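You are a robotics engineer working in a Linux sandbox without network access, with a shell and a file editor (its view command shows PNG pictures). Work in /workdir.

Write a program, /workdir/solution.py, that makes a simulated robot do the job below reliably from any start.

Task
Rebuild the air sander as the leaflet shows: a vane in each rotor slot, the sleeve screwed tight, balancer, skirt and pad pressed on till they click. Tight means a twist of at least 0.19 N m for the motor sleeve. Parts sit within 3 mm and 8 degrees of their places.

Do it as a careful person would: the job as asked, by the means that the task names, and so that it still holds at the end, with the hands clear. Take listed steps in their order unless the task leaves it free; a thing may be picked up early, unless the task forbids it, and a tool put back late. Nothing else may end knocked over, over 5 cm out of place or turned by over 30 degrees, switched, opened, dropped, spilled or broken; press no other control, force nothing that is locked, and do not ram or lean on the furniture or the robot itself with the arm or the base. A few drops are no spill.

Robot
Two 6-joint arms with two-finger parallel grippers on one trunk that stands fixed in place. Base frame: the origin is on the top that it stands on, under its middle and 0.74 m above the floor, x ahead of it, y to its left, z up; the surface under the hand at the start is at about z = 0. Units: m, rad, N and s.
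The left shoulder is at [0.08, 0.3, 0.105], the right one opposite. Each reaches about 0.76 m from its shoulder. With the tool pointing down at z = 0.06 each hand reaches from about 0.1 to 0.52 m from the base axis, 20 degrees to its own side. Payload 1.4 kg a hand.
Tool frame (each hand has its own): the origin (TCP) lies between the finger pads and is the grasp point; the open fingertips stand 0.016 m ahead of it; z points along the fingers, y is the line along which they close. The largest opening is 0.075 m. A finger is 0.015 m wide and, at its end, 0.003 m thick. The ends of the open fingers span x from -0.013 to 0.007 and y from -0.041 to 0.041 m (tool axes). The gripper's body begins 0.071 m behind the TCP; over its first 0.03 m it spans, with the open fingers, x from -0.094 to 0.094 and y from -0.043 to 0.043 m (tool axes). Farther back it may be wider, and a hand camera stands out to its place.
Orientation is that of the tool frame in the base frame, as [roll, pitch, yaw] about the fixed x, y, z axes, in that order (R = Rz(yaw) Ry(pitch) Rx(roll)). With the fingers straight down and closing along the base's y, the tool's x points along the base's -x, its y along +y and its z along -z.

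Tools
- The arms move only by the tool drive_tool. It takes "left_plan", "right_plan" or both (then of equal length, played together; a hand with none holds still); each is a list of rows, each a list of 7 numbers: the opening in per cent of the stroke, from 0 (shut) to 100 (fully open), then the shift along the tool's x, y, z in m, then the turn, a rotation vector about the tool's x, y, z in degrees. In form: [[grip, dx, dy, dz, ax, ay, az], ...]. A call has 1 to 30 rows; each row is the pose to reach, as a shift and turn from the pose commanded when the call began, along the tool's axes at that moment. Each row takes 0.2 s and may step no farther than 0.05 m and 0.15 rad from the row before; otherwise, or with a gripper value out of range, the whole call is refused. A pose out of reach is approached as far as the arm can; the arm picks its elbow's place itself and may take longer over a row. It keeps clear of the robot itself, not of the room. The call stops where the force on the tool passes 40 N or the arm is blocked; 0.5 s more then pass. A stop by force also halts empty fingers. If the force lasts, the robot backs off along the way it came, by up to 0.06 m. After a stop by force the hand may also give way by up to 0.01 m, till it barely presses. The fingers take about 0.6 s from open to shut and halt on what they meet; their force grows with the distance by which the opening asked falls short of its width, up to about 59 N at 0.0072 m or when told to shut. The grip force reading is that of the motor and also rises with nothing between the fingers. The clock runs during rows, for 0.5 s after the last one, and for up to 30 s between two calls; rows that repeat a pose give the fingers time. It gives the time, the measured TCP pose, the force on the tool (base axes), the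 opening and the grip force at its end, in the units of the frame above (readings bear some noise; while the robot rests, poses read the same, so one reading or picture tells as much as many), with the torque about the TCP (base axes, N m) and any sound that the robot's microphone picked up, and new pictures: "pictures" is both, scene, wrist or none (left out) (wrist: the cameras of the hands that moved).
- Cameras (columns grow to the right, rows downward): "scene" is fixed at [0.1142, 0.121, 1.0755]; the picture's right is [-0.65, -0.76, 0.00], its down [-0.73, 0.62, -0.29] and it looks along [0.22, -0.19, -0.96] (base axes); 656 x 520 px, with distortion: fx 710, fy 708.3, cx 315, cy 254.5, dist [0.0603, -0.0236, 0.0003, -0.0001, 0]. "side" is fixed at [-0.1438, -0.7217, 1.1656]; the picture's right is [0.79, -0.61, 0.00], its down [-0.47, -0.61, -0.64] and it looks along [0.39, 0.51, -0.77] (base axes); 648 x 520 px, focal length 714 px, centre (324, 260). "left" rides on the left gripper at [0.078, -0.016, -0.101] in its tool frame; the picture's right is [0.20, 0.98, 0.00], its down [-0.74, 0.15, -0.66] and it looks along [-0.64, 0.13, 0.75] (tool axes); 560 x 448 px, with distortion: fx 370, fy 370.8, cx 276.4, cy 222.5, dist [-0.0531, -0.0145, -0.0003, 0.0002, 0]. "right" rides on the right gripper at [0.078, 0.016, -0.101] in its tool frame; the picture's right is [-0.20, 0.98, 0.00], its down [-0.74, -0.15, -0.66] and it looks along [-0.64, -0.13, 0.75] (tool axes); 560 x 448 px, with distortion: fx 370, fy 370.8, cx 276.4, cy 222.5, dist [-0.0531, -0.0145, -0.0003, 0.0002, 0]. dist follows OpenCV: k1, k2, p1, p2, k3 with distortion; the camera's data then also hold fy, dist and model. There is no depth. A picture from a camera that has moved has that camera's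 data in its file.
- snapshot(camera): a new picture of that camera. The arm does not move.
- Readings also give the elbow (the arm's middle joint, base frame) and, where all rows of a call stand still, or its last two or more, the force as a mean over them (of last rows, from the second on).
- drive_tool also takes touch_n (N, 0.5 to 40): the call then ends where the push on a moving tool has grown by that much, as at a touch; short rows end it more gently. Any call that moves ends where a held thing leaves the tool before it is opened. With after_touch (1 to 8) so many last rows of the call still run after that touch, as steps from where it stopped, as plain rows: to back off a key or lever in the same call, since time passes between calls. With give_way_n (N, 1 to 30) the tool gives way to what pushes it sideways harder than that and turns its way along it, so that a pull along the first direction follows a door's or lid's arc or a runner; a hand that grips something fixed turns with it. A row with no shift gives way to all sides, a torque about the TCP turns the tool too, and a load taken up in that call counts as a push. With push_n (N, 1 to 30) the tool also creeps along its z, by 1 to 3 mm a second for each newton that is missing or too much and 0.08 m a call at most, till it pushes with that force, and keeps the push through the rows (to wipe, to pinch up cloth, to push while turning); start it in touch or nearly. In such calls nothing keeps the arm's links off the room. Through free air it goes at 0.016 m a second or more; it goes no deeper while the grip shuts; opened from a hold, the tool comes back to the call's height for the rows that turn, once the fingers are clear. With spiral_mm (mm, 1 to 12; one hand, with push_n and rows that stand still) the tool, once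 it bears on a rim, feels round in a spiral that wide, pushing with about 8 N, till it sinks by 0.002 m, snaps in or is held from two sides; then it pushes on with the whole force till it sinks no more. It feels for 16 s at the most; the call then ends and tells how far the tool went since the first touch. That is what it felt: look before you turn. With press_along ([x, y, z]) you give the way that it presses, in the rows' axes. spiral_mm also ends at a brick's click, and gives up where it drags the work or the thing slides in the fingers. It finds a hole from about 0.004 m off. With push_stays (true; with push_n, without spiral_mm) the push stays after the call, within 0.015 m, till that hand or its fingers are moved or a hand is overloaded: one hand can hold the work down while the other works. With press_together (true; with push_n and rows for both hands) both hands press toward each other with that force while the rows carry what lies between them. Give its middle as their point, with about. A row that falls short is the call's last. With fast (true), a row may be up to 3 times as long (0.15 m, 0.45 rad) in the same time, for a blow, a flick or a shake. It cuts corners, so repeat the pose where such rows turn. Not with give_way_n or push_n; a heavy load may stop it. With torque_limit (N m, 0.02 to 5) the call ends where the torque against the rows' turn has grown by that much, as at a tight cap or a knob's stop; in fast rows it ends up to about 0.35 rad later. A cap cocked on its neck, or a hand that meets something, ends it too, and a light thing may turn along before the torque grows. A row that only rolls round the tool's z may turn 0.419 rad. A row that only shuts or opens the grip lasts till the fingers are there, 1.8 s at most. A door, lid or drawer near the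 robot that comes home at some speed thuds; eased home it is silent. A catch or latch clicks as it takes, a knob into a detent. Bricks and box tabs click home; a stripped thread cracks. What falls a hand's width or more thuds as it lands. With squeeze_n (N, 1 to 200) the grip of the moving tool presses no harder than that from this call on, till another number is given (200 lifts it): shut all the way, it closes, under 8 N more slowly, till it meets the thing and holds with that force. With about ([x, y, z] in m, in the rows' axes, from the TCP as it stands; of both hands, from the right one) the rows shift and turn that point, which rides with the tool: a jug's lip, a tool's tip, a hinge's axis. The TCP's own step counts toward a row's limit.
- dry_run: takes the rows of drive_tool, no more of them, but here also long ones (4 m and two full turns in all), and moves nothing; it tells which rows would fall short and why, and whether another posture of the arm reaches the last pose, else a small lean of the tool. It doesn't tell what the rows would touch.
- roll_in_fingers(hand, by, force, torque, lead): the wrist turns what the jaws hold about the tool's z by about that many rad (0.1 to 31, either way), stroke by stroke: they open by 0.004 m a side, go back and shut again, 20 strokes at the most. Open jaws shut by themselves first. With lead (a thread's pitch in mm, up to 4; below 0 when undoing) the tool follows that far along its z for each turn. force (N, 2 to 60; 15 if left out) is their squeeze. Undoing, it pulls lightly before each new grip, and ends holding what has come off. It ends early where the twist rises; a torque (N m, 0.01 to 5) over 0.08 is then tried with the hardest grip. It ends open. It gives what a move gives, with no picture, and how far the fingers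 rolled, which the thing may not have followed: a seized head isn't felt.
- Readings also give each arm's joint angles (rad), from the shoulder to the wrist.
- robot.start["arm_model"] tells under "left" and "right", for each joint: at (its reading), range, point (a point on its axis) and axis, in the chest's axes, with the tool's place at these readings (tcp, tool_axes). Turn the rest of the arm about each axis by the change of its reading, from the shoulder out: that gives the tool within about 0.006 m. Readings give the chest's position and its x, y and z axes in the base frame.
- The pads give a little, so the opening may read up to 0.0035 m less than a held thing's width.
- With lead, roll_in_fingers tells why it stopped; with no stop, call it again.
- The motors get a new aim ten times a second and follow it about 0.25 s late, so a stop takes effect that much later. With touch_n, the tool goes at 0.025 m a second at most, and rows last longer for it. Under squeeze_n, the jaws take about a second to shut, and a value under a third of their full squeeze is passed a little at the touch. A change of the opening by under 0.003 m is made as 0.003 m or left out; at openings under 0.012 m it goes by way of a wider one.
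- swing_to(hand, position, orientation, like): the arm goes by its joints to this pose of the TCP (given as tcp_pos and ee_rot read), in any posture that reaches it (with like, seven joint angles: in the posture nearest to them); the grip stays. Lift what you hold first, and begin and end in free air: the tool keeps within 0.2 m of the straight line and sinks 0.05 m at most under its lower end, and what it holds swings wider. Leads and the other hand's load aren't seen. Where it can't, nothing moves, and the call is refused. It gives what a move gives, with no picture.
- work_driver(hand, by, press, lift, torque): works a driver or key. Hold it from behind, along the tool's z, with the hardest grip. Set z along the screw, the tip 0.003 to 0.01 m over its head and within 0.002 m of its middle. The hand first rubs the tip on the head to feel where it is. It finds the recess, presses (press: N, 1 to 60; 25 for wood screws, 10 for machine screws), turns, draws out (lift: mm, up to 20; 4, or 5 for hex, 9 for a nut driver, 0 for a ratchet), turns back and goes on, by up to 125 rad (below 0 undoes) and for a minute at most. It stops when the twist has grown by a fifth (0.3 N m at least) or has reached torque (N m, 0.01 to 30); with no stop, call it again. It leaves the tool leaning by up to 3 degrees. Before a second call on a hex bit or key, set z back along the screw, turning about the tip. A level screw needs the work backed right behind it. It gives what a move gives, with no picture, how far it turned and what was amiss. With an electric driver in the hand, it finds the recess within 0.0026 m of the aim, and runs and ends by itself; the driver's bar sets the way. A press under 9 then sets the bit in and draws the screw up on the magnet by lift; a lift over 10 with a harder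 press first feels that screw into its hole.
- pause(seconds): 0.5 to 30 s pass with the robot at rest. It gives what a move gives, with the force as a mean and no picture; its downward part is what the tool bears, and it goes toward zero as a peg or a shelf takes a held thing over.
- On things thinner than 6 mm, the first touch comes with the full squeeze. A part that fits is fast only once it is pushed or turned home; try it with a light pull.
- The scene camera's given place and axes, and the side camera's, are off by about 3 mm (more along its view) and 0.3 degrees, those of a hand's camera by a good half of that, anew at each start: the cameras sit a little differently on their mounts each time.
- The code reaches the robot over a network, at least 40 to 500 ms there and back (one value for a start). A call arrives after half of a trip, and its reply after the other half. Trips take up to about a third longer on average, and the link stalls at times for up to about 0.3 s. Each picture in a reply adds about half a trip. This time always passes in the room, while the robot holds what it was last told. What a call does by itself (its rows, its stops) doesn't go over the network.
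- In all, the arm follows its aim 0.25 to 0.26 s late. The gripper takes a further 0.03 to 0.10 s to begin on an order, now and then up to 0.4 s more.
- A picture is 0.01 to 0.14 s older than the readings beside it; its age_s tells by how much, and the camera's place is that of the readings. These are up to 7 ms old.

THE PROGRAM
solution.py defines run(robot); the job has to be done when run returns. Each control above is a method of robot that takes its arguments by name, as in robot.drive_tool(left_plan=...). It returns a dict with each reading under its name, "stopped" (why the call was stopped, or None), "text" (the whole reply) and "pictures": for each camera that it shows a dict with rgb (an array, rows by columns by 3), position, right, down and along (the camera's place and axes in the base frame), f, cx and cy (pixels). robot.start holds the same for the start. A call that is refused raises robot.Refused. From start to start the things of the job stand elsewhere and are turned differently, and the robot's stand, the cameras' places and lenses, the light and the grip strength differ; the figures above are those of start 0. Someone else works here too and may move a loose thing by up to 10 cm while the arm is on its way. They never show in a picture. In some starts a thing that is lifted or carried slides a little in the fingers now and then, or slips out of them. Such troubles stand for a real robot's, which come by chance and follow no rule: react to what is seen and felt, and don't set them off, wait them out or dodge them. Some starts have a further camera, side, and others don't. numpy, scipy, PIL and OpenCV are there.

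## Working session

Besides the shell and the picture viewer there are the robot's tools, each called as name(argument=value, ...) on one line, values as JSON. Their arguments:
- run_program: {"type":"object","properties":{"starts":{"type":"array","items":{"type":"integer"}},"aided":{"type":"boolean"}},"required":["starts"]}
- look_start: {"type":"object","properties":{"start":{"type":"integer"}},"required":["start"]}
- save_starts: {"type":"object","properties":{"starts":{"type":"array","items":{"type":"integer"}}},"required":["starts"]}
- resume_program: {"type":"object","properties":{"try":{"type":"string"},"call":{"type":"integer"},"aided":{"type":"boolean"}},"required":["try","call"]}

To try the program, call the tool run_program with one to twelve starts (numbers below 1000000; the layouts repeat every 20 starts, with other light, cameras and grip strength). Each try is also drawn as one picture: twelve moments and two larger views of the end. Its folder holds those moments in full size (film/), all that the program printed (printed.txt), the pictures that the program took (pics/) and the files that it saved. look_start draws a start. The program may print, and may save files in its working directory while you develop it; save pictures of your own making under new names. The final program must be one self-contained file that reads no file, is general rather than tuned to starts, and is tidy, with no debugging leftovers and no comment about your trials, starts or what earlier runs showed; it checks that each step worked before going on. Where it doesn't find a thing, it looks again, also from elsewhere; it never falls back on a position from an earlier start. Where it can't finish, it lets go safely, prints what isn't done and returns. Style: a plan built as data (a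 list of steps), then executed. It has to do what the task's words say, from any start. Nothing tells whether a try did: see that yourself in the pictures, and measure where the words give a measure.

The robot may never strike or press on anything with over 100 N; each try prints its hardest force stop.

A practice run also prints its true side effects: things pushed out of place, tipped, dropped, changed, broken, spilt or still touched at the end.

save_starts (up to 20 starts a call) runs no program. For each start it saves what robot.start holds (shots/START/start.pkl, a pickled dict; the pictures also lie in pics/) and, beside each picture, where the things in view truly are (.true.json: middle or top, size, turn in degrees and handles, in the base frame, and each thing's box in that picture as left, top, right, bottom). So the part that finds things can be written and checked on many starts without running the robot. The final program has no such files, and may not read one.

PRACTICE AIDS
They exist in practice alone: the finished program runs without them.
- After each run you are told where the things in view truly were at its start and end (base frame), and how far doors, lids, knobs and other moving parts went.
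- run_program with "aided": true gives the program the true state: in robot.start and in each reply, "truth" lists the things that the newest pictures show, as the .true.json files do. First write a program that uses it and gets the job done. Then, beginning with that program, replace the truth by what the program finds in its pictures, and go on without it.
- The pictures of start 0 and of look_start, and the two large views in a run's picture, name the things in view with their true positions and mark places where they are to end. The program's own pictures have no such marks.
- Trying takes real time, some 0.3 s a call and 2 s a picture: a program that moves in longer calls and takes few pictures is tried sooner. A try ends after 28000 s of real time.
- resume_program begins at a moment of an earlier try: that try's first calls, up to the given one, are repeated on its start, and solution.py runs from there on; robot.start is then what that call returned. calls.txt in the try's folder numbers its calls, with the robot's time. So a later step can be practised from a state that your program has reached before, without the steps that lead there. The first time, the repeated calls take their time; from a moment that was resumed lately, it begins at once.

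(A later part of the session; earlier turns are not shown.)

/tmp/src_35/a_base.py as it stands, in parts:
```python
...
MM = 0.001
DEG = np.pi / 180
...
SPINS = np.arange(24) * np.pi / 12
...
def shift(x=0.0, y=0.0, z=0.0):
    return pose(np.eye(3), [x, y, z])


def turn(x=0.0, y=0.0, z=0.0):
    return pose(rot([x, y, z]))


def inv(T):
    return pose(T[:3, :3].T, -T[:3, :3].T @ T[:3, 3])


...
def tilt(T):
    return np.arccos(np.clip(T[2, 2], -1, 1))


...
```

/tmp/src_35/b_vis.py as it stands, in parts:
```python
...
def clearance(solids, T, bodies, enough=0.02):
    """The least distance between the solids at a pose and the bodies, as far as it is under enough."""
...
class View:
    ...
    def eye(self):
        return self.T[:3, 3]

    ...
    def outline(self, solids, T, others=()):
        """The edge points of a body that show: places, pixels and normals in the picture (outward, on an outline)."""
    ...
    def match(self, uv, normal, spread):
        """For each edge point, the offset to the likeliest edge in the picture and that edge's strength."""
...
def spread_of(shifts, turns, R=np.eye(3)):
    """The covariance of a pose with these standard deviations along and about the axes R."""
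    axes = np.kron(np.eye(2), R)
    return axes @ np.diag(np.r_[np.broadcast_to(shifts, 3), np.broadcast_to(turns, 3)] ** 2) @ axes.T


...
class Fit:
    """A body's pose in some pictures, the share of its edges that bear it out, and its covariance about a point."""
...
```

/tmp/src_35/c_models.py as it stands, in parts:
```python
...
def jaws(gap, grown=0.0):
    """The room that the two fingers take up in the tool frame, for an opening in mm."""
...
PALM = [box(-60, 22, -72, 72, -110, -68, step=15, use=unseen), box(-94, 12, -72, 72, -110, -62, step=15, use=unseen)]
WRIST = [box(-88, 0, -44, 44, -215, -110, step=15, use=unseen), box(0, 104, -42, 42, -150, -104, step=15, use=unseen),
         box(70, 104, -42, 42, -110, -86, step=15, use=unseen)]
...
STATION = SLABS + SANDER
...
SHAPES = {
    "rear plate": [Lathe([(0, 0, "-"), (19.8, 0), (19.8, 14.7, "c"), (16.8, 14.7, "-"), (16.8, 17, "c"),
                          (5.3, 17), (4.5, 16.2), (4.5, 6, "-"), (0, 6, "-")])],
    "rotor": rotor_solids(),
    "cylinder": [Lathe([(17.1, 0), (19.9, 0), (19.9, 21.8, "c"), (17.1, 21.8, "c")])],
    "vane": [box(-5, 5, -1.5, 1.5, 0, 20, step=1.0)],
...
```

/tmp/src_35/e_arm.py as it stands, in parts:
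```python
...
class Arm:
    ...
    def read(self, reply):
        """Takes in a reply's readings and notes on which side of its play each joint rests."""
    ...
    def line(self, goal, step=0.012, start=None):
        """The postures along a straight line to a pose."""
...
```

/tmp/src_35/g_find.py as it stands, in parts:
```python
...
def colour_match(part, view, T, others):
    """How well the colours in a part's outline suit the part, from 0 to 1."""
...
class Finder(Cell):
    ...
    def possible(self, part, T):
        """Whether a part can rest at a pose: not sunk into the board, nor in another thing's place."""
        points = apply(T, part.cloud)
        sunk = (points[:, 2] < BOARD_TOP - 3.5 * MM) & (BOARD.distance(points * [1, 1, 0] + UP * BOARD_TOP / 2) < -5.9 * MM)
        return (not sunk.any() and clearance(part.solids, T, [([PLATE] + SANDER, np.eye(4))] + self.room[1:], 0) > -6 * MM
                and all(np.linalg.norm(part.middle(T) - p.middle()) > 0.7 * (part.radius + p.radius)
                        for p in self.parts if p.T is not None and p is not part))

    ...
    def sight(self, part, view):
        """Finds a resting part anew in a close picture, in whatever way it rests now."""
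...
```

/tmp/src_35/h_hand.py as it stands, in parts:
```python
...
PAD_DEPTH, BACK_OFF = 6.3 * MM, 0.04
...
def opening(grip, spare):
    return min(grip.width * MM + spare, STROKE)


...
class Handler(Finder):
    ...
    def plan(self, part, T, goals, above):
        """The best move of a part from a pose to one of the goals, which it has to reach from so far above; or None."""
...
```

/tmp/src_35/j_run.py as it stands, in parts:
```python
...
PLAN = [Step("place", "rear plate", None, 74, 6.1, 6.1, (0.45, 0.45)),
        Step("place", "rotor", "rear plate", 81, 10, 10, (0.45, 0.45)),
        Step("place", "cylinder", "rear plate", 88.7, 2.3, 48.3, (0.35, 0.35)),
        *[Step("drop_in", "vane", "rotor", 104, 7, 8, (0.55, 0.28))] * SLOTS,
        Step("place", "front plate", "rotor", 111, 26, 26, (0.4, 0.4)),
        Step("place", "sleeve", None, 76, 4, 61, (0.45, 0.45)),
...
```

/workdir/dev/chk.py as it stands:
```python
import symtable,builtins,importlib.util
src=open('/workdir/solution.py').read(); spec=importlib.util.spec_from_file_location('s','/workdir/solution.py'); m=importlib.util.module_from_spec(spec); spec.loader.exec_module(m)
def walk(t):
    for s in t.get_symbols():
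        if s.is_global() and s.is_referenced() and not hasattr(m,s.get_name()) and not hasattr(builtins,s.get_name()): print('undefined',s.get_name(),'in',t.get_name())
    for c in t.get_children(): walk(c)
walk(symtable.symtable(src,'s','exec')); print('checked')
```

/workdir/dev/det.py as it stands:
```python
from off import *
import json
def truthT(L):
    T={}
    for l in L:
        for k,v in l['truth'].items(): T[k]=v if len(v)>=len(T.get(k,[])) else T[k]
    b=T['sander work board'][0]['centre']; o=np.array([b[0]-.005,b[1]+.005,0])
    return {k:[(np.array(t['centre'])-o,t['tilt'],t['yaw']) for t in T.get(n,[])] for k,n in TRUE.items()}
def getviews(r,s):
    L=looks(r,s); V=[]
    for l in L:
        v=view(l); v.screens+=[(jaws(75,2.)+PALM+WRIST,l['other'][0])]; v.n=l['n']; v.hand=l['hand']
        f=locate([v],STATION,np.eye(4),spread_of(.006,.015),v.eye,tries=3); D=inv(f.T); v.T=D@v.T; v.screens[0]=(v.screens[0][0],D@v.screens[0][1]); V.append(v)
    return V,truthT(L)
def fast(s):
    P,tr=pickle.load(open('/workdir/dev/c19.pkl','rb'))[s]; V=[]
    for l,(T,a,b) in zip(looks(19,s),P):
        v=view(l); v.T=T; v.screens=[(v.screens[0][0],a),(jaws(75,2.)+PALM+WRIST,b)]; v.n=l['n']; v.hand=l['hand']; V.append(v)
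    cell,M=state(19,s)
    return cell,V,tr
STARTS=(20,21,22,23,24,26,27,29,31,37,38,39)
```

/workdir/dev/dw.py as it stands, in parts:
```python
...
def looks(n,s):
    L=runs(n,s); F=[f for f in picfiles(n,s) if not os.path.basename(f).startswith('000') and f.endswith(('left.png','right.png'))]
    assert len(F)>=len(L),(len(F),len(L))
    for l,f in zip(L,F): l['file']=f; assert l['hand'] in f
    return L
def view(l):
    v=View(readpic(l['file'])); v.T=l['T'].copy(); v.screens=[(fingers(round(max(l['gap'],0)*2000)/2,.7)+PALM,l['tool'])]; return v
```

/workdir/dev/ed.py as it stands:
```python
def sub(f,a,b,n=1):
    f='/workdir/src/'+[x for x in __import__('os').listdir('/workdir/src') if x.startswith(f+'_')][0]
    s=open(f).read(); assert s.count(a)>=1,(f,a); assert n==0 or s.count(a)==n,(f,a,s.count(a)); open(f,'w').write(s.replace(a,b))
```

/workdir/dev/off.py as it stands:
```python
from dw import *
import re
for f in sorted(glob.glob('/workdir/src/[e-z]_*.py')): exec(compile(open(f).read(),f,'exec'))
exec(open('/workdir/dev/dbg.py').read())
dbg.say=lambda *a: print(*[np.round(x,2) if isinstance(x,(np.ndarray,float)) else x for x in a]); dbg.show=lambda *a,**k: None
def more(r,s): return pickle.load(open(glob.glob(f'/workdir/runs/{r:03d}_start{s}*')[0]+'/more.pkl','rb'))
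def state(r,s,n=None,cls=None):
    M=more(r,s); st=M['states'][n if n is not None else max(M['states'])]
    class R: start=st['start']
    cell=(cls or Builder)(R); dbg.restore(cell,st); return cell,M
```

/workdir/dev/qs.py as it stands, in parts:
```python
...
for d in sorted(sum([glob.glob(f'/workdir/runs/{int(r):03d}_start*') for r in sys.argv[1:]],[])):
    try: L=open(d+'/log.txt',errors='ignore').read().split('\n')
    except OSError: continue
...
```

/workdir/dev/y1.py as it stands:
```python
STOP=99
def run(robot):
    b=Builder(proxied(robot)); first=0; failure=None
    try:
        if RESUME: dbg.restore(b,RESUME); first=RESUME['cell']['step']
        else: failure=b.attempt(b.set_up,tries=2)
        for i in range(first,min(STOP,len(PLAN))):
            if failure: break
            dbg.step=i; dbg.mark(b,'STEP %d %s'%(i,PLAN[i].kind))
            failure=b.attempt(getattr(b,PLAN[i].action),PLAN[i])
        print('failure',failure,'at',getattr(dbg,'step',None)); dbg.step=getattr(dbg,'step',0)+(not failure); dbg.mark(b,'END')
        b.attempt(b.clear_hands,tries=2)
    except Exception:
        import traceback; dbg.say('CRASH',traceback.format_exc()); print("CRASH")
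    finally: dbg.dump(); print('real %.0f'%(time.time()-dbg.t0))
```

```bash
cd /workdir/dev; export OMP_NUM_THREADS=1 OPENBLAS_NUM_THREADS=1; cat > t184.py <<'E'
from det import *
cell,M=state(38,184,114)
L=looks(38,184)
print(L[0].keys())
for l in L:
    if 114<l['n']<185 and l['hand']=='left':
        T=l['tool']
        print(l['n'],np.round(T[:3,3]*1e3),[round(clearance([s],T,cell.room[1:],0.1)*1e3) for s in jaws(round(l['gap']*1e3))+PALM+WRIST])
E
python3 t184.py
```

```text
dict_keys(['n', 'hand', 'T', 'tool', 'gap', 'q', 'quality', 'truth', 'other', 'parts', 'load', 'file'])
117 [128. 304.  71.] [87, 88, 56, 75, 74, 56, 100, 100, 100]
120 [151. 206.  67.] [41, 52, 41, 53, 53, 34, 67, 100, 100]
123 [159. 204.  73.] [38, 48, 37, 46, 45, 25, 57, 100, 100]
126 [130. 302.  72.] [85, 86, 57, 73, 72, 54, 100, 100, 100]
129 [151. 212.  71.] [42, 53, 43, 54, 53, 34, 69, 100, 100]
134 [ 72. 219. 126.] [100, 100, 100, 100, 100, 92, 100, 100, 100]
137 [129. 300.  73.] [83, 84, 57, 74, 73, 55, 100, 100, 100]
140 [152. 206.  74.] [42, 54, 43, 55, 55, 36, 68, 100, 100]
142 [170. 208.  41.] [13, 21, 11, 19, 24, 1, 35, 72, 100]
148 [167. 209.  38.] [15, 21, 13, 20, 27, 0, 30, 74, 100]
154 [165. 208.  34.] [14, 19, 14, 19, 28, 0, 26, 75, 100]
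160 [167. 208.  36.] [13, 19, 12, 19, 26, -1, 27, 73, 100]
171 [ 75. 221. 126.] [100, 100, 100, 100, 100, 90, 100, 100, 100]
174 [128. 298.  66.] [80, 86, 44, 62, 58, 39, 72, 100, 100]
176 [143. 298.  34.] [77, 77, 26, 39, 42, 23, 51, 100, 100]
180 [142. 296.  35.] [75, 75, 26, 40, 43, 24, 52, 100, 100]
183 [142. 296.  36.] [76, 76, 27, 41, 42, 24, 53, 100, 100]
```

```bash
cd /workdir/dev; for a in "165 378 400" "166 374 396" "167 600 622"; do set -- $a; echo "--- $1"; ./lg 34 $1 $2 $3 "step \|look " | grep "sight\|FAIL\|plan\|fit " | cut -c1-135 | head -22; done; echo; ./lg 34 160 655 668 "look " | cut -c1-150| head -20
```

```text
--- 165
[380 480s] fit vane q=0.57 n=57 at [ -7.35 6.98 114.62] up [-0.01 0.53] yaw 137.7 d [ 0.11 -0.1 0.05 0.65 0.42 0.93]
[380 480s] fit rotor q=0.53 n=228 at [ 0.36 -0.4 80.91] up [-0.26 0.08] yaw 136.9 d [ 0.04 -0.07 0.03 0.14 -0.93 -3.83]
[383 482s] fit vane q=0.57 n=57 at [ -7.45 6.91 114.81] up [0. 0.5] yaw 137.8 d [-0.09 -0.02 0.1 0.25 0.27 0.53]
[383 482s] fit rotor q=0.54 n=229 at [ 0.45 -0.46 80.87] up [-0.31 0.07] yaw 137.0 d [ 0.06 -0.06 -0.04 0.08 -0.87 2.38]
[386 484s] fit vane q=0.57 n=57 at [ -8.16 7.53 114.56] up [0.04 0.47] yaw 137.8 d [-0.14 0.12 0.02 -0.75 -0.81 0.68]
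[386 484s] fit rotor q=0.54 n=228 at [ 0.45 -0.43 80.82] up [-0.33 0.09] yaw 136.9 d [-0. 0.04 -0.05 -0.28 -0.34 -2.67]
[389 487s] fit vane q=0.39 n=10 at [ -7.84 7.35 103.23] up [ 1.41 -0.69] yaw 137.7 d [ 0.13 -0.08 -0. 0.52 0.55 0.04]
[389 487s] fit vane q=0.43 n=11 at [ -7.68 7.27 103.22] up [ 2.24 -1.44] yaw 137.7 d [ 0.44 -0.29 -0.02 13.67 14.97 -0.25]
[393 490s] fit rotor q=0.58 n=237 at [ 0.44 -0.36 80.85] up [-0.37 0.12] yaw 137.6 d [-0.03 0.08 0.03 -0.59 -0.61 12.16]
[393 490s] fit vane q=0.60 n=35 at [-8.31 7.68 91.53] up [0.26 0.1 ] yaw 137.7 d [-0.24 0.44 0.68 -1.76 4.51 2.96]
[393 490s] fit vane q=0.59 n=36 at [-8.33 7.74 91.71] up [ 0.32 -0.25] yaw 137.8 d [-0.26 0.44 -5.15 4.3 5.53 3.07]
[393 490s] fit vane q=0.57 n=37 at [-8.31 7.74 91.9 ] up [ 0.25 -0.44] yaw 137.8 d [ -0.24 0.4 -10.95 7.72 4.41 3.96]
[393 490s] FAILED the front plate is not within reach
[397 500s] fit front plate q=0.81 n=91 at [-135.8 -229.37 11.69] up [-0.15 -1. ] yaw -0.0 d [-1.49 1.18 1.84 10.7 -4.19 -0.44]
[397 500s] sight front plate 0.77 0 10
[397 500s] plan front plate right direct lean 22 3.46 0.02 [ 0.62 -0.43 2.54 0.72 1.8 0.62] [0.83 0.52 1.15 1.1 1.61 0.08]
[400 508s] fit front plate q=0.83 n=85 at [-135.01 -229.94 11.59] up [-0.09 -0.51] yaw 0.3 d [ 0.8 -0.53 -0.1 -8.66 1.01 4.32]
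[400 508s] sight front plate 0.78 1 6
--- 166
[377 526s] fit vane q=0.65 n=52 at [-17.51 13.3 125.17] up [-0.54 0.22] yaw 143.3 d [-0.1 -0.03 -0.18 0.85 1.02 0.23]
[377 526s] fit rotor q=0.56 n=243 at [-0.47 -0.48 80.89] up [-0.08 0.19] yaw 143.1 d [-0.03 -0.61 0.15 1.96 -1.68 -0.26]
[380 530s] fit vane q=0.62 n=52 at [-10.2 6.41 113.41] up [-0.06 -0.03] yaw 143.0 d [ 0.13 -0.07 -0.11 -0.47 -0.84 -0.07]
[380 530s] fit rotor q=0.54 n=217 at [-0.44 -0.48 80.93] up [-0.12 0.11] yaw 143.6 d [ 0.01 -0.03 0.05 1.36 -0.74 8.22]
[383 532s] fit vane q=0.49 n=3 at [ -9.96 6.09 101.83] up [ 1.53 -1.18] yaw 143.0 d [ 0.05 -0.04 -0. 0.02 0.02 0.01]
[387 536s] fit rotor q=0.57 n=236 at [-0.32 -0.47 80.88] up [-0.16 0.1 ] yaw 143.4 d [ 0.11 -0. -0.06 0.29 -0.62 -3.38]
[387 536s] fit vane q=0.60 n=32 at [-9.84 6.55 91.32] up [-0.1 -0.3] yaw 143.5 d [-0.47 0.24 0.45 5.24 -1.72 1.54]
[387 536s] fit vane q=0.60 n=32 at [-10.01 6.61 91.49] up [ 0.24 -0.43] yaw 143.5 d [-0.58 0.28 -5.38 7.49 4.14 2.37]
[387 536s] fit vane q=0.58 n=33 at [-10.19 6.57 91.67] up [ 0.75 -0.48] yaw 143.5 d [ -0.67 0.23 -11.2 8.46 13.09 2.17]
[387 536s] FAILED the front plate is not within reach
[391 548s] fit front plate q=0.79 n=81 at [-118.03 -231.94 11.74] up [-0.14 -0.34] yaw -0.0 d [-1.33 0.21 1.4 -3.95 -7.36 -0.1 ]
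[391 548s] sight front plate 0.45 4 9
[391 548s] plan front plate left direct lean 22 3.58 0.02 [ 1.21 0.65 1.31 0.74 1.54 -0.12] [0.66 0.14 1.64 0.92 1.63 0.09]
[395 559s] fit front plate q=0.85 n=110 at [-117.95 -232.19 12.02] up [ 0.18 -0.32] yaw 0.0 d [ 0.1 -0.25 0.27 -0.29 5.61 0.21]
[395 559s] sight front plate 0.81 0 4
--- 167
[602 805s] fit sleeve q=0.68 n=195 at [ 0.06 0.22 70.8 ] up [0.07 0.13] yaw 16.6 d [-0.06 -0.2 -0.46 0.92 1.25 -0.08]
[609 815s] fit sleeve q=0.70 n=198 at [ 0.22 -0.06 70.49] up [0.28 0.04] yaw 16.6 d [ 0.26 -0.33 -0.32 1.69 3.68 -0.19]
[609 815s] plan balancer right direct lean 30 5.22 0.02 [0.41 0.14 2. 0.82 2.02 1.3 ] [ 0.87 0.52 1.05 1.02 1.33 -0.36]
[612 820s] fit balancer q=0.47 n=130 at [ 174.54 -248.41 6.85] up [27.2 -0.49] yaw 87.2 d [ 157.27 46.02 -6.16 -257.58 445.84 -953.49]
[612 820s] sight balancer 0.45 35 81
[612 820s] plan balancer right stopover lean 46 15.49 0.01 [0.24 0.76 1.12 0.87 1.46 0.1 ] [ 0.82 0.35 1.82 0.81 0.74 -1.42]
[615 851s] fit balancer q=0.14 n=92 at [ 173.2 -256.98 5.62] up [37.48 1.38] yaw 1.1 d [ 0.45 -8.24 -2.48 -882.96 163.42 -1233.33]
[615 851s] sight balancer 0.1 33 41
[615 851s] FAILED the balancer is not where it was
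[621 860s] fit balancer q=0.37 n=78 at [ 196.24 -274.05 16.08] up [-25.04 -33.5 ] yaw 46.8 d [ 12.58 -31.41 -6.4 2167.45 -913.72 -927.1
[621 860s] sight balancer 0.29 91 137

[655 858s] press 4 8.5 [0.9, -0.4, 11.7]
[656 859s] press 8 7.79 [2.8, 1.2, 17.9]
[657 860s] press 12 6.94 [0.3, -1.8, 18.8]
[658 861s] press 16 5.12 [1.0, -0.7, 22.7]
[659 862s] press 20 2.73 [-0.3, -0.6, 24.8]
[660 863s] press 24 0.27 [0.9, -0.5, 28.0]
[661 864s] press 28 -1.17 [-2.0, -1.7, 29.4]
[662 864s] ! drive_tool stopped in row 1 (right hand): the force on the tool passed its limit at 40 N (the readings are from after the stop); the comm
[663 865s] FAILED the right arm was stopped: stopped in row 1 (right hand): the force on the tool passed its limit at 40 N (the readings are from afte
[663 865s] === mark 663 failed real 2286
[667 870s] sits? balancer [1.48 1.3 1.27] 1.57 True
[667 870s] === mark 667 STEP 12 skirt real 2293
[667 870s] sits? skirt [ 15.44 371.03 109.15] 20.97 False
[667 870s] plan skirt right direct lean 22 3.68 0.02 [-0.46 0.19 2.03 0.65 1.31 0.17] [0.77 0.32 1.38 1. 1.56 0. ]
```

```bash
cd /workdir/dev; for s in 165 166 167; do echo "--- $s"; ./lg 34 $s 0 60 | grep "found\|swept\|leaflet" | cut -c1-120; done; ./lg 34 167 609 680 "step \|look " | grep "sight\|FAIL\|plan\|found\|swept\|fit bal" | cut -c1-135 | head -16; python3 - <<'E'
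from det import *
for s,k in ((165,'front plate'),(166,'front plate'),(167,'balancer')):
    L=looks(34,s); print(s,[(np.round(c*1e3),t) for c,t,y in truthT(L[:16])[k]])
L=looks(34,167)
for l in L:
    if 605<l['n']<660:
        t=l['truth'].get('balancer'); print(l['n'],l['hand'],t and (t[0]['centre'],t[0]['tilt']),os.path.basename(l['file']))
E
```

```text
--- 165
[35 50s] leaflet 0.88 [185.89 -18.67 2.23]
[35 50s] found front plate 0.77 [-134.34 -230.6 9.85] tilt 0.4
[35 50s] found skirt 0.76 [ 120.8 -280.45 11.92] tilt 0.27
[35 50s] found sleeve 0.69 [ 95.04 -160.51 12.03] tilt 0.52
[35 50s] found cylinder 0.61 [-24.03 335.22 12.04] tilt 0.29
[35 50s] found rotor 0.56 [106.45 87.98 11.82] tilt 0.49
[35 50s] found rear plate 0.56 [-132.89 -60.99 12.06] tilt 1.0
[35 50s] found balancer 0.55 [ -42.29 -233.09 12.24] tilt 0.45
[35 50s] found pad 0.54 [ 5.52 -321.35 11.59] tilt 1.08
--- 166
[33 53s] leaflet 0.83 [179.42 -4.59 1.5 ]
[33 53s] found front plate 0.74 [-116.74 -232.13 10.34] tilt 0.63
[33 53s] found cylinder 0.69 [ 52.04 343.58 11.9 ] tilt 0.48
[33 53s] found pad 0.68 [ -25.57 -376.31 6.13] tilt 23.48
[33 53s] found sleeve 0.65 [ 117.23 -132.47 12.29] tilt 0.04
[33 53s] found skirt 0.65 [ 57.88 -405.83 0.4 ] tilt 1.3
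[33 53s] found rotor 0.63 [107.95 97.96 11.5 ] tilt 0.62
[33 53s] found balancer 0.57 [ 29.71 -258.12 12.23] tilt 1.03
[33 53s] found rear plate 0.56 [-117.28 13.1 12.31] tilt 1.43
--- 167
[35 51s] leaflet 0.92 [185.4 -4.05 1.86]
[35 51s] found skirt 0.79 [ 164.78 -295.37 11.39] tilt 0.12
[35 51s] found sleeve 0.74 [ 93.08 -164.61 12.23] tilt 0.26
[35 51s] found cylinder 0.71 [ 26.92 330.28 11.63] tilt 0.36
[35 51s] found front plate 0.66 [ -54.79 -336.26 12.8 ] tilt 0.77
[35 51s] found rear plate 0.62 [-142.81 96.33 12.05] tilt 1.42
[35 51s] found rotor 0.62 [118.9 99.18 11.51] tilt 0.59
[35 51s] found balancer 0.61 [ 21.8 -294.37 11.81] tilt 1.5
[35 51s] found pad 0.55 [ -8.73 -413.8 -1.06] tilt 0.38
[609 815s] plan balancer right direct lean 30 5.22 0.02 [0.41 0.14 2. 0.82 2.02 1.3 ] [ 0.87 0.52 1.05 1.02 1.33 -0.36]
[612 820s] fit balancer q=0.47 n=130 at [ 174.54 -248.41 6.85] up [27.2 -0.49] yaw 87.2 d [ 157.27 46.02 -6.16 -257.58 445.84 -953.49]
[612 820s] sight balancer 0.45 35 81
[612 820s] plan balancer right stopover lean 46 15.49 0.01 [0.24 0.76 1.12 0.87 1.46 0.1 ] [ 0.82 0.35 1.82 0.81 0.74 -1.42]
[615 851s] fit balancer q=0.14 n=92 at [ 173.2 -256.98 5.62] up [37.48 1.38] yaw 1.1 d [ 0.45 -8.24 -2.48 -882.96 163.42 -1233.33]
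[615 851s] sight balancer 0.1 33 41
[615 851s] FAILED the balancer is not where it was
[621 860s] fit balancer q=0.37 n=78 at [ 196.24 -274.05 16.08] up [-25.04 -33.5 ] yaw 46.8 d [ 12.58 -31.41 -6.4 2167.45 -913.72 -927.1
[621 860s] sight balancer 0.29 91 137
[655 914s] found balancer 0.61 [ 26.56 -212.6 11.97] tilt 0.59
[655 914s] plan balancer right direct lean 30 5.4 0.02 [0.63 0.28 1.83 0.87 2.05 1.36] [ 0.87 0.52 1.05 1.02 1.32 -0.36]
[658 948s] fit balancer q=0.61 n=122 at [ 26.88 -211.69 11.86] up [0.72 0.11] yaw 152.1 d [ 0.41 0.84 -0.11 7.65 9.01 -19.24]
[658 948s] sight balancer 0.59 1 121
[660 956s] fit balancer q=0.56 n=111 at [ 26.88 -211.92 11.99] up [ 0.81 -0.03] yaw 152.2 d [ 0.01 -0.25 0.13 2.35 1.67 1.45]
[666 962s] fit balancer q=0.57 n=109 at [ 25.89 -210.27 12.23] up [ 0.84 -0.12] yaw 152.3 d [-0.98 1.63 0.24 1.71 0.49 2.32]
[671 967s] fit balancer q=0.58 n=110 at [ 25.9 -210.75 12.35] up [ 0.8 -0.23] yaw 152.5 d [-0. -0.5 0.12 1.84 -0.72 3.17]
165 [(array([-136., -230.,   18.]), 0)]
166 [(array([-118., -232.,   18.]), 0)]
167 [(array([  24., -296.,   22.]), 0)]
609 left ([0.384, -0.211, 0.022], 0) 657_left.png
612 right ([0.389, -0.129, 0.022], 0) 661_right.png
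615 right ([0.389, -0.129, 0.022], 0) 664_right.png
621 right ([0.389, -0.129, 0.022], 0) 671_right.png
623 left ([0.389, -0.129, 0.022], 0) 673_left.png
625 left ([0.389, -0.129, 0.022], 0) 675_left.png
627 left ([0.389, -0.129, 0.022], 0) 677_left.png
629 left ([0.389, -0.129, 0.022], 0) 679_left.png
631 left ([0.389, -0.129, 0.022], 0) 681_left.png
633 left ([0.389, -0.129, 0.022], 0) 683_left.png
635 left ([0.389, -0.129, 0.022], 0) 685_left.png
637 left ([0.389, -0.129, 0.022], 0) 687_left.png
640 right ([0.389, -0.129, 0.022], 0) 690_right.png
642 right ([0.389, -0.129, 0.022], 0) 692_right.png
644 right ([0.389, -0.129, 0.022], 0) 694_right.png
646 right ([0.389, -0.129, 0.022], 0) 696_right.png
648 right ([0.389, -0.129, 0.022], 0) 698_right.png
650 right ([0.389, -0.129, 0.022], 0) 701_right.png
652 right ([0.389, -0.129, 0.022], 0) 703_right.png
654 right ([0.389, -0.129, 0.022], 0) 705_right.png
658 right ([0.389, -0.129, 0.022], 0) 709_right.png
```

```bash
cd /workdir/dev; export OMP_NUM_THREADS=1 OPENBLAS_NUM_THREADS=1; cat > t_var.py <<'E'
from det import *
def weakest(v,solids,T,others):
    p,uv,n=v.outline(solids,T,others)
    if not len(p): return 0,0,0
    o,w=v.match(uv,n,.7); s=w*np.exp(-.5*(o/.8)**2)
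    e=np.linalg.eigvalsh(n.T*s@n)
    return s.mean(),e[0]/len(p),e[0]/e.sum()
rows=[]
for d in sorted(glob.glob('/workdir/runs/03[2348]_start*')):
    if not os.path.exists(d+'/log.txt'): continue
    r,s=int(d.split('/')[-1][:3]),d.split('start')[1]
    if not s.isdigit(): continue
    s=int(s)
    try: L=looks(r,s)
    except Exception as e: print(d,e); continue
    S={int(m[1]):(m[2],float(m[3])) for m in re.finditer(r'\[(\d+) \d+s\] sight ([a-z ]+) ([\d.]+)',open(d+'/log.txt').read())}
    kinds=[k for k in SHAPES for _ in range(5 if k=='vane' else 1)]
    for l,nx in zip(L,L[1:]):
        if l['n'] in S and S[l['n']][0]!='vane' and S[l['n']][1]>.32:
            k,sc=S[l['n']]; P=nx['parts']; 
            if len(rows)==0: print(type(P),[type(x) for x in P][:2],P[0])
            e=P[kinds.index(k)]; T=e if isinstance(e,np.ndarray) or e is None else e[1]
            if T is None or np.hypot(*T[:2,3])<.03: continue
            v=view(l); oth=[(STATION,np.eye(4))]
            f=Fit([v],SHAPES[k],T,spread_of(.001,.02),T[:3,3],oth)
            rows.append((weakest(v,SHAPES[k],f.T,oth),r,s,l['n'],k,sc,round(tilt(T)/DEG)))
rows.sort(key=lambda x:x[0][2])
print(len(rows))
for x in rows[:26]+rows[len(rows)//2:len(rows)//2+2]: print(np.round(x[0],3),*x[1:])
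E
timeout 550 python3 t_var.py
```

```text
<class 'list'> [<class 'tuple'>, <class 'tuple'>] ('rear plate', array([[ 1.  , -0.  ,  0.01, -0.1 ],
       [ 0.  ,  1.  , -0.01, -0.14],
       [-0.01,  0.01,  1.  ,  0.01],
       [ 0.  ,  0.  ,  0.  ,  1.  ]]), False)
195
[0.63 0.   0.01] 38 184 120 cylinder 0.61 41
[0.57 0.   0.01] 38 184 140 cylinder 0.53 43
[0.45 0.   0.01] 34 167 612 balancer 0.45 28
[0.62 0.01 0.01] 38 184 117 cylinder 0.6 35
[0.39 0.01 0.03] 38 184 137 cylinder 0.65 36
[0.39 0.01 0.03] 38 184 126 cylinder 0.64 36
[0.68 0.15 0.22] 33 140 58 balancer 0.6 91
[0.56 0.13 0.24] 33 143 64 balancer 0.55 149
[0.57 0.16 0.28] 33 143 83 balancer 0.55 89
[0.69 0.21 0.31] 34 164 70 rotor 0.68 0
[0.84 0.26 0.31] 32 154 55 balancer 0.42 0
[0.63 0.2  0.32] 34 165 75 rotor 0.61 0
[0.69 0.22 0.32] 34 135 72 rotor 0.68 1
[0.69 0.22 0.32] 34 166 75 rotor 0.68 0
[0.58 0.18 0.32] 33 150 59 balancer 0.54 0
[0.67 0.22 0.33] 34 167 97 rotor 0.66 1
[0.53 0.18 0.33] 34 161 66 rotor 0.52 0
[0.69 0.23 0.34] 34 162 79 rotor 0.68 1
[0.51 0.17 0.34] 38 184 123 cylinder 0.5 0
[0.56 0.19 0.34] 38 184 76 rotor 0.55 0
[0.6  0.21 0.34] 34 127 75 rotor 0.59 0
[0.63 0.22 0.34] 33 140 79 balancer 0.58 0
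[0.46 0.16 0.35] 34 160 75 rotor 0.45 0
[0.62 0.22 0.35] 34 163 85 rotor 0.61 0
[0.52 0.18 0.35] 33 150 84 balancer 0.48 0
[0.54 0.19 0.35] 34 168 77 rotor 0.53 1
[0.68 0.28 0.41] 32 143 133 balancer 0.65 1
[0.58 0.24 0.41] 32 147 86 balancer 0.56 1
```

```bash
cd /workdir/dev; export OMP_NUM_THREADS=1 OPENBLAS_NUM_THREADS=1; python3 - <<'E'
from ed import sub
sub('b','''    """A body's pose in some pictures, the share of its edges that bear it out, and its covariance about a point."""
''','''    """A body's pose in some pictures, the share of its edges that bear it out, and its covariance about a point.

    Its variety falls from 1 to 0 as these edges all run one way, as when a rim seen edge-on matches some straight line."""
''')
sub('b','''            H, b, support, self.count = info.copy(), -info @ off, 0.0, 0
''','''            H, b, directions, self.count = info.copy(), -info @ off, np.zeros((2, 2)), 0
''')
sub('b','''                    support += (weight * np.exp(-0.5 * (offset / 0.8) ** 2)).sum()
''','''                    directions += normal.T * (weight * np.exp(-0.5 * (offset / 0.8) ** 2)) @ normal
''')
sub('b','''        self.cov, self.quality = np.linalg.inv(H), support / max(self.count, 1)
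''','''        support = np.trace(directions)
        self.cov, self.quality = np.linalg.inv(H), support / max(self.count, 1)
        self.variety = min(np.linalg.eigvalsh(directions)[0] / max(0.12 * support, 1e-9), 1)
''')
sub('g','''                    score = fit.score * explained * min(fit.count / 80, 1)
''','''                    score = fit.score * fit.variety * explained * min(fit.count / 80, 1)
''')
sub('g','''            scores = [score * colour_match(part, view, fit.T, others) * (1 if self.possible(part, fit.T) else 0.6)
''','''            scores = [score * fit.variety * colour_match(part, view, fit.T, others) * (1 if self.possible(part, fit.T) else 0.6)
''')
sub('h','''        """Whether the open hand has room round a part, and on its way there."""
''','''        """Whether the open hand has room round a part, and on its way there. The leaflet gets the widest berth."""
''')
sub('h','''        poses = [T @ G @ shift(z=-back) for back in (0, BACK_OFF / 2, BACK_OFF)]
        return all(clearance(solids, P, fixed, near) >= near and clearance(solids, P, loose, apart) >= apart for P in poses)
''','''        return all(clearance(solids, T @ G @ shift(z=-back), bodies, margin) >= margin for back in (0, BACK_OFF / 2, BACK_OFF)
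                   for bodies, margin in ((fixed, near), (loose, apart), (self.room[1:], 3 * apart)))
''')
E
cat > t_s.py <<'E'
from det import *
def replay(r,s,n0,kind,calls):
    cell,M=state(r,s,n0); L=looks(r,s); part=cell.part(kind); dbg.fitted=lambda *a: None
    kinds=[p.kind for p in cell.parts]
    for l in L:
        if l['n'] in calls:
            for p,e in zip(cell.parts,l['parts']): p.T=e[1]
            if part.T is None: part.last=keep
            keep=part.T if part.T is not None else keep
            v=view(l)
            try: cell.sight(part,v); print(l['n'],'->',np.round(part.T[:3,3]*1e3),round(tilt(part.T)/DEG))
            except Lost as e: print(l['n'],e)
    return cell
c=replay(38,184,114,'cylinder',(117,120,123,126,129,137,140,174))
c=replay(34,167,609,'balancer',(612,658))
# planning close to the leaflet
cell,M=state(38,184,114); dbg.say=lambda *a:None
for kind,i in (('cylinder',2),('front plate',8),('sleeve',9),('skirt',12),('pad',13)):
    part=cell.part(kind); st=PLAN[i]; out=[]
    for x,y in ((.175-part.radius,-.15),(.175-part.radius,0),(.16-part.radius,-.1),(.175-part.radius,.09)):
        part.T=shift(x,y,.012); goals=[shift(0,0,st.level*MM)@turn(z=a) for a in SPINS]
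        for p in cell.parts:
            if p is not part and p.T is not None and p.kind!='vane': p.T=None
        m=cell.plan(part,part.T,goals,(st.clear+10)*MM)
        out.append(m and (m.arm.hand[0],round(m.cost,1),m.spare,round(1e3*clearance(jaws(round(opening(m.grip,m.spare)/MM))+PALM+WRIST,part.T@m.grasp,cell.room[1:],.05))))
    print(kind,out)
E
timeout 550 python3 t_s.py
```

```text
sight cylinder 0.5 5 10
117 -> [147. 298.  12.] 0
sight cylinder 0.49 1 10
120 -> [146. 300.  12.] 0
sight cylinder 0.5 2 11
123 -> [147. 300.  12.] 0
sight cylinder 0.55 0 12
126 -> [146. 299.  12.] 1
sight cylinder 0.52 1 10
129 -> [146. 300.  12.] 0
sight cylinder 0.57 9 10
137 -> [146. 299.  12.] 0
sight cylinder 0.24 8 10
140 the cylinder is not where it was
sight cylinder 0.61 10 11
174 -> [146. 298.  12.] 0
sight balancer 0.15 22 81
612 the balancer is not where it was
sight balancer 0.59 1 25
658 -> [  27. -212.   12.] 1Traceback (most recent call last):
  File "/workdir/dev/t_s.py", line 24, in <module>
    m=cell.plan(part,part.T,goals,(st.clear+10)*MM)
  File "/workdir/src/h_hand.py", line 101, in plan
    if can_pick(i) and self.fits(part, goals[k], grasps[i], opening(grip, 0.009), 2 * MM):
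       ~~~~~~~~^^^
  File "/workdir/src/h_hand.py", line 98, in <lambda>
    can_pick = functools.cache(lambda i: self.fits(part, T, grasps[i], opening(choices[i][0], spare), apart))
                                         ~~~~~~~~~^^^^^^^^^^^^^^^^^^^^^^^^^^^^^^^^^^^^^^^^^^^^^^^^^^^^^^^^^^
  File "/workdir/src/h_hand.py", line 65, in fits
    return all(clearance(solids, T @ G @ shift(z=-back), bodies, margin) >= margin for back in (0, BACK_OFF / 2, BACK_OFF)
               for bodies, margin in ((fixed, near), (loose, apart), (self.room[1:], 3 * apart)))
  File "/workdir/src/h_hand.py", line 65, in <genexpr>
    return all(clearance(solids, T @ G @ shift(z=-back), bodies, margin) >= margin for back in (0, BACK_OFF / 2, BACK_OFF)
               ~~~~~~~~~^^^^^^^^^^^^^^^^^^^^^^^^^^^^^^^^^^^^^^^^^^^^^^^^
  File "<string>", line 159, in clearance
  File "<string>", line 56, in inv
TypeError: 'NoneType' object is not subscriptable
```

```bash
cd /workdir/dev; export OMP_NUM_THREADS=1 OPENBLAS_NUM_THREADS=1; sed -i "s/^c=replay.*//; s/if p is not part and p.T is not None and p.kind!='vane'/if p is not part and not p.seated and p.kind!='vane'/" t_s.py; timeout 550 python3 t_s.py; ./fin; python3 chk.py | grep -v "in top"; awk 'length>130' ../solution.py | wc -l; ./mk y1.py
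```

```text
cylinder [('r', np.float64(4.4), 0.018, 18), ('l', np.float64(5.2), 0.008, 9), ('r', np.float64(4.4), 0.018, 19), ('l', np.float64(3.8), 0.018, 16)]
front plate [('r', np.float64(4.3), 0.018, 17), ('l', np.float64(5.2), 0.008, 7), ('r', np.float64(4.3), 0.018, 18), ('l', np.float64(3.8), 0.018, 15)]
sleeve [('r', np.float64(4.2), 0.018, 18), ('l', np.float64(4.0), 0.018, 24), ('r', np.float64(4.2), 0.018, 34), ('l', np.float64(3.7), 0.018, 33)]
skirt [('r', np.float64(4.7), 0.018, 16), ('l', np.float64(4.4), 0.018, 12), ('r', np.float64(4.7), 0.018, 23), ('l', np.float64(4.0), 0.018, 21)]
pad [('r', np.float64(4.7), 0.018, 15), ('l', np.float64(4.3), 0.018, 14), ('r', np.float64(4.7), 0.018, 25), ('l', np.float64(4.0), 0.018, 22)]
0
2068 solution.py
checked
0
```

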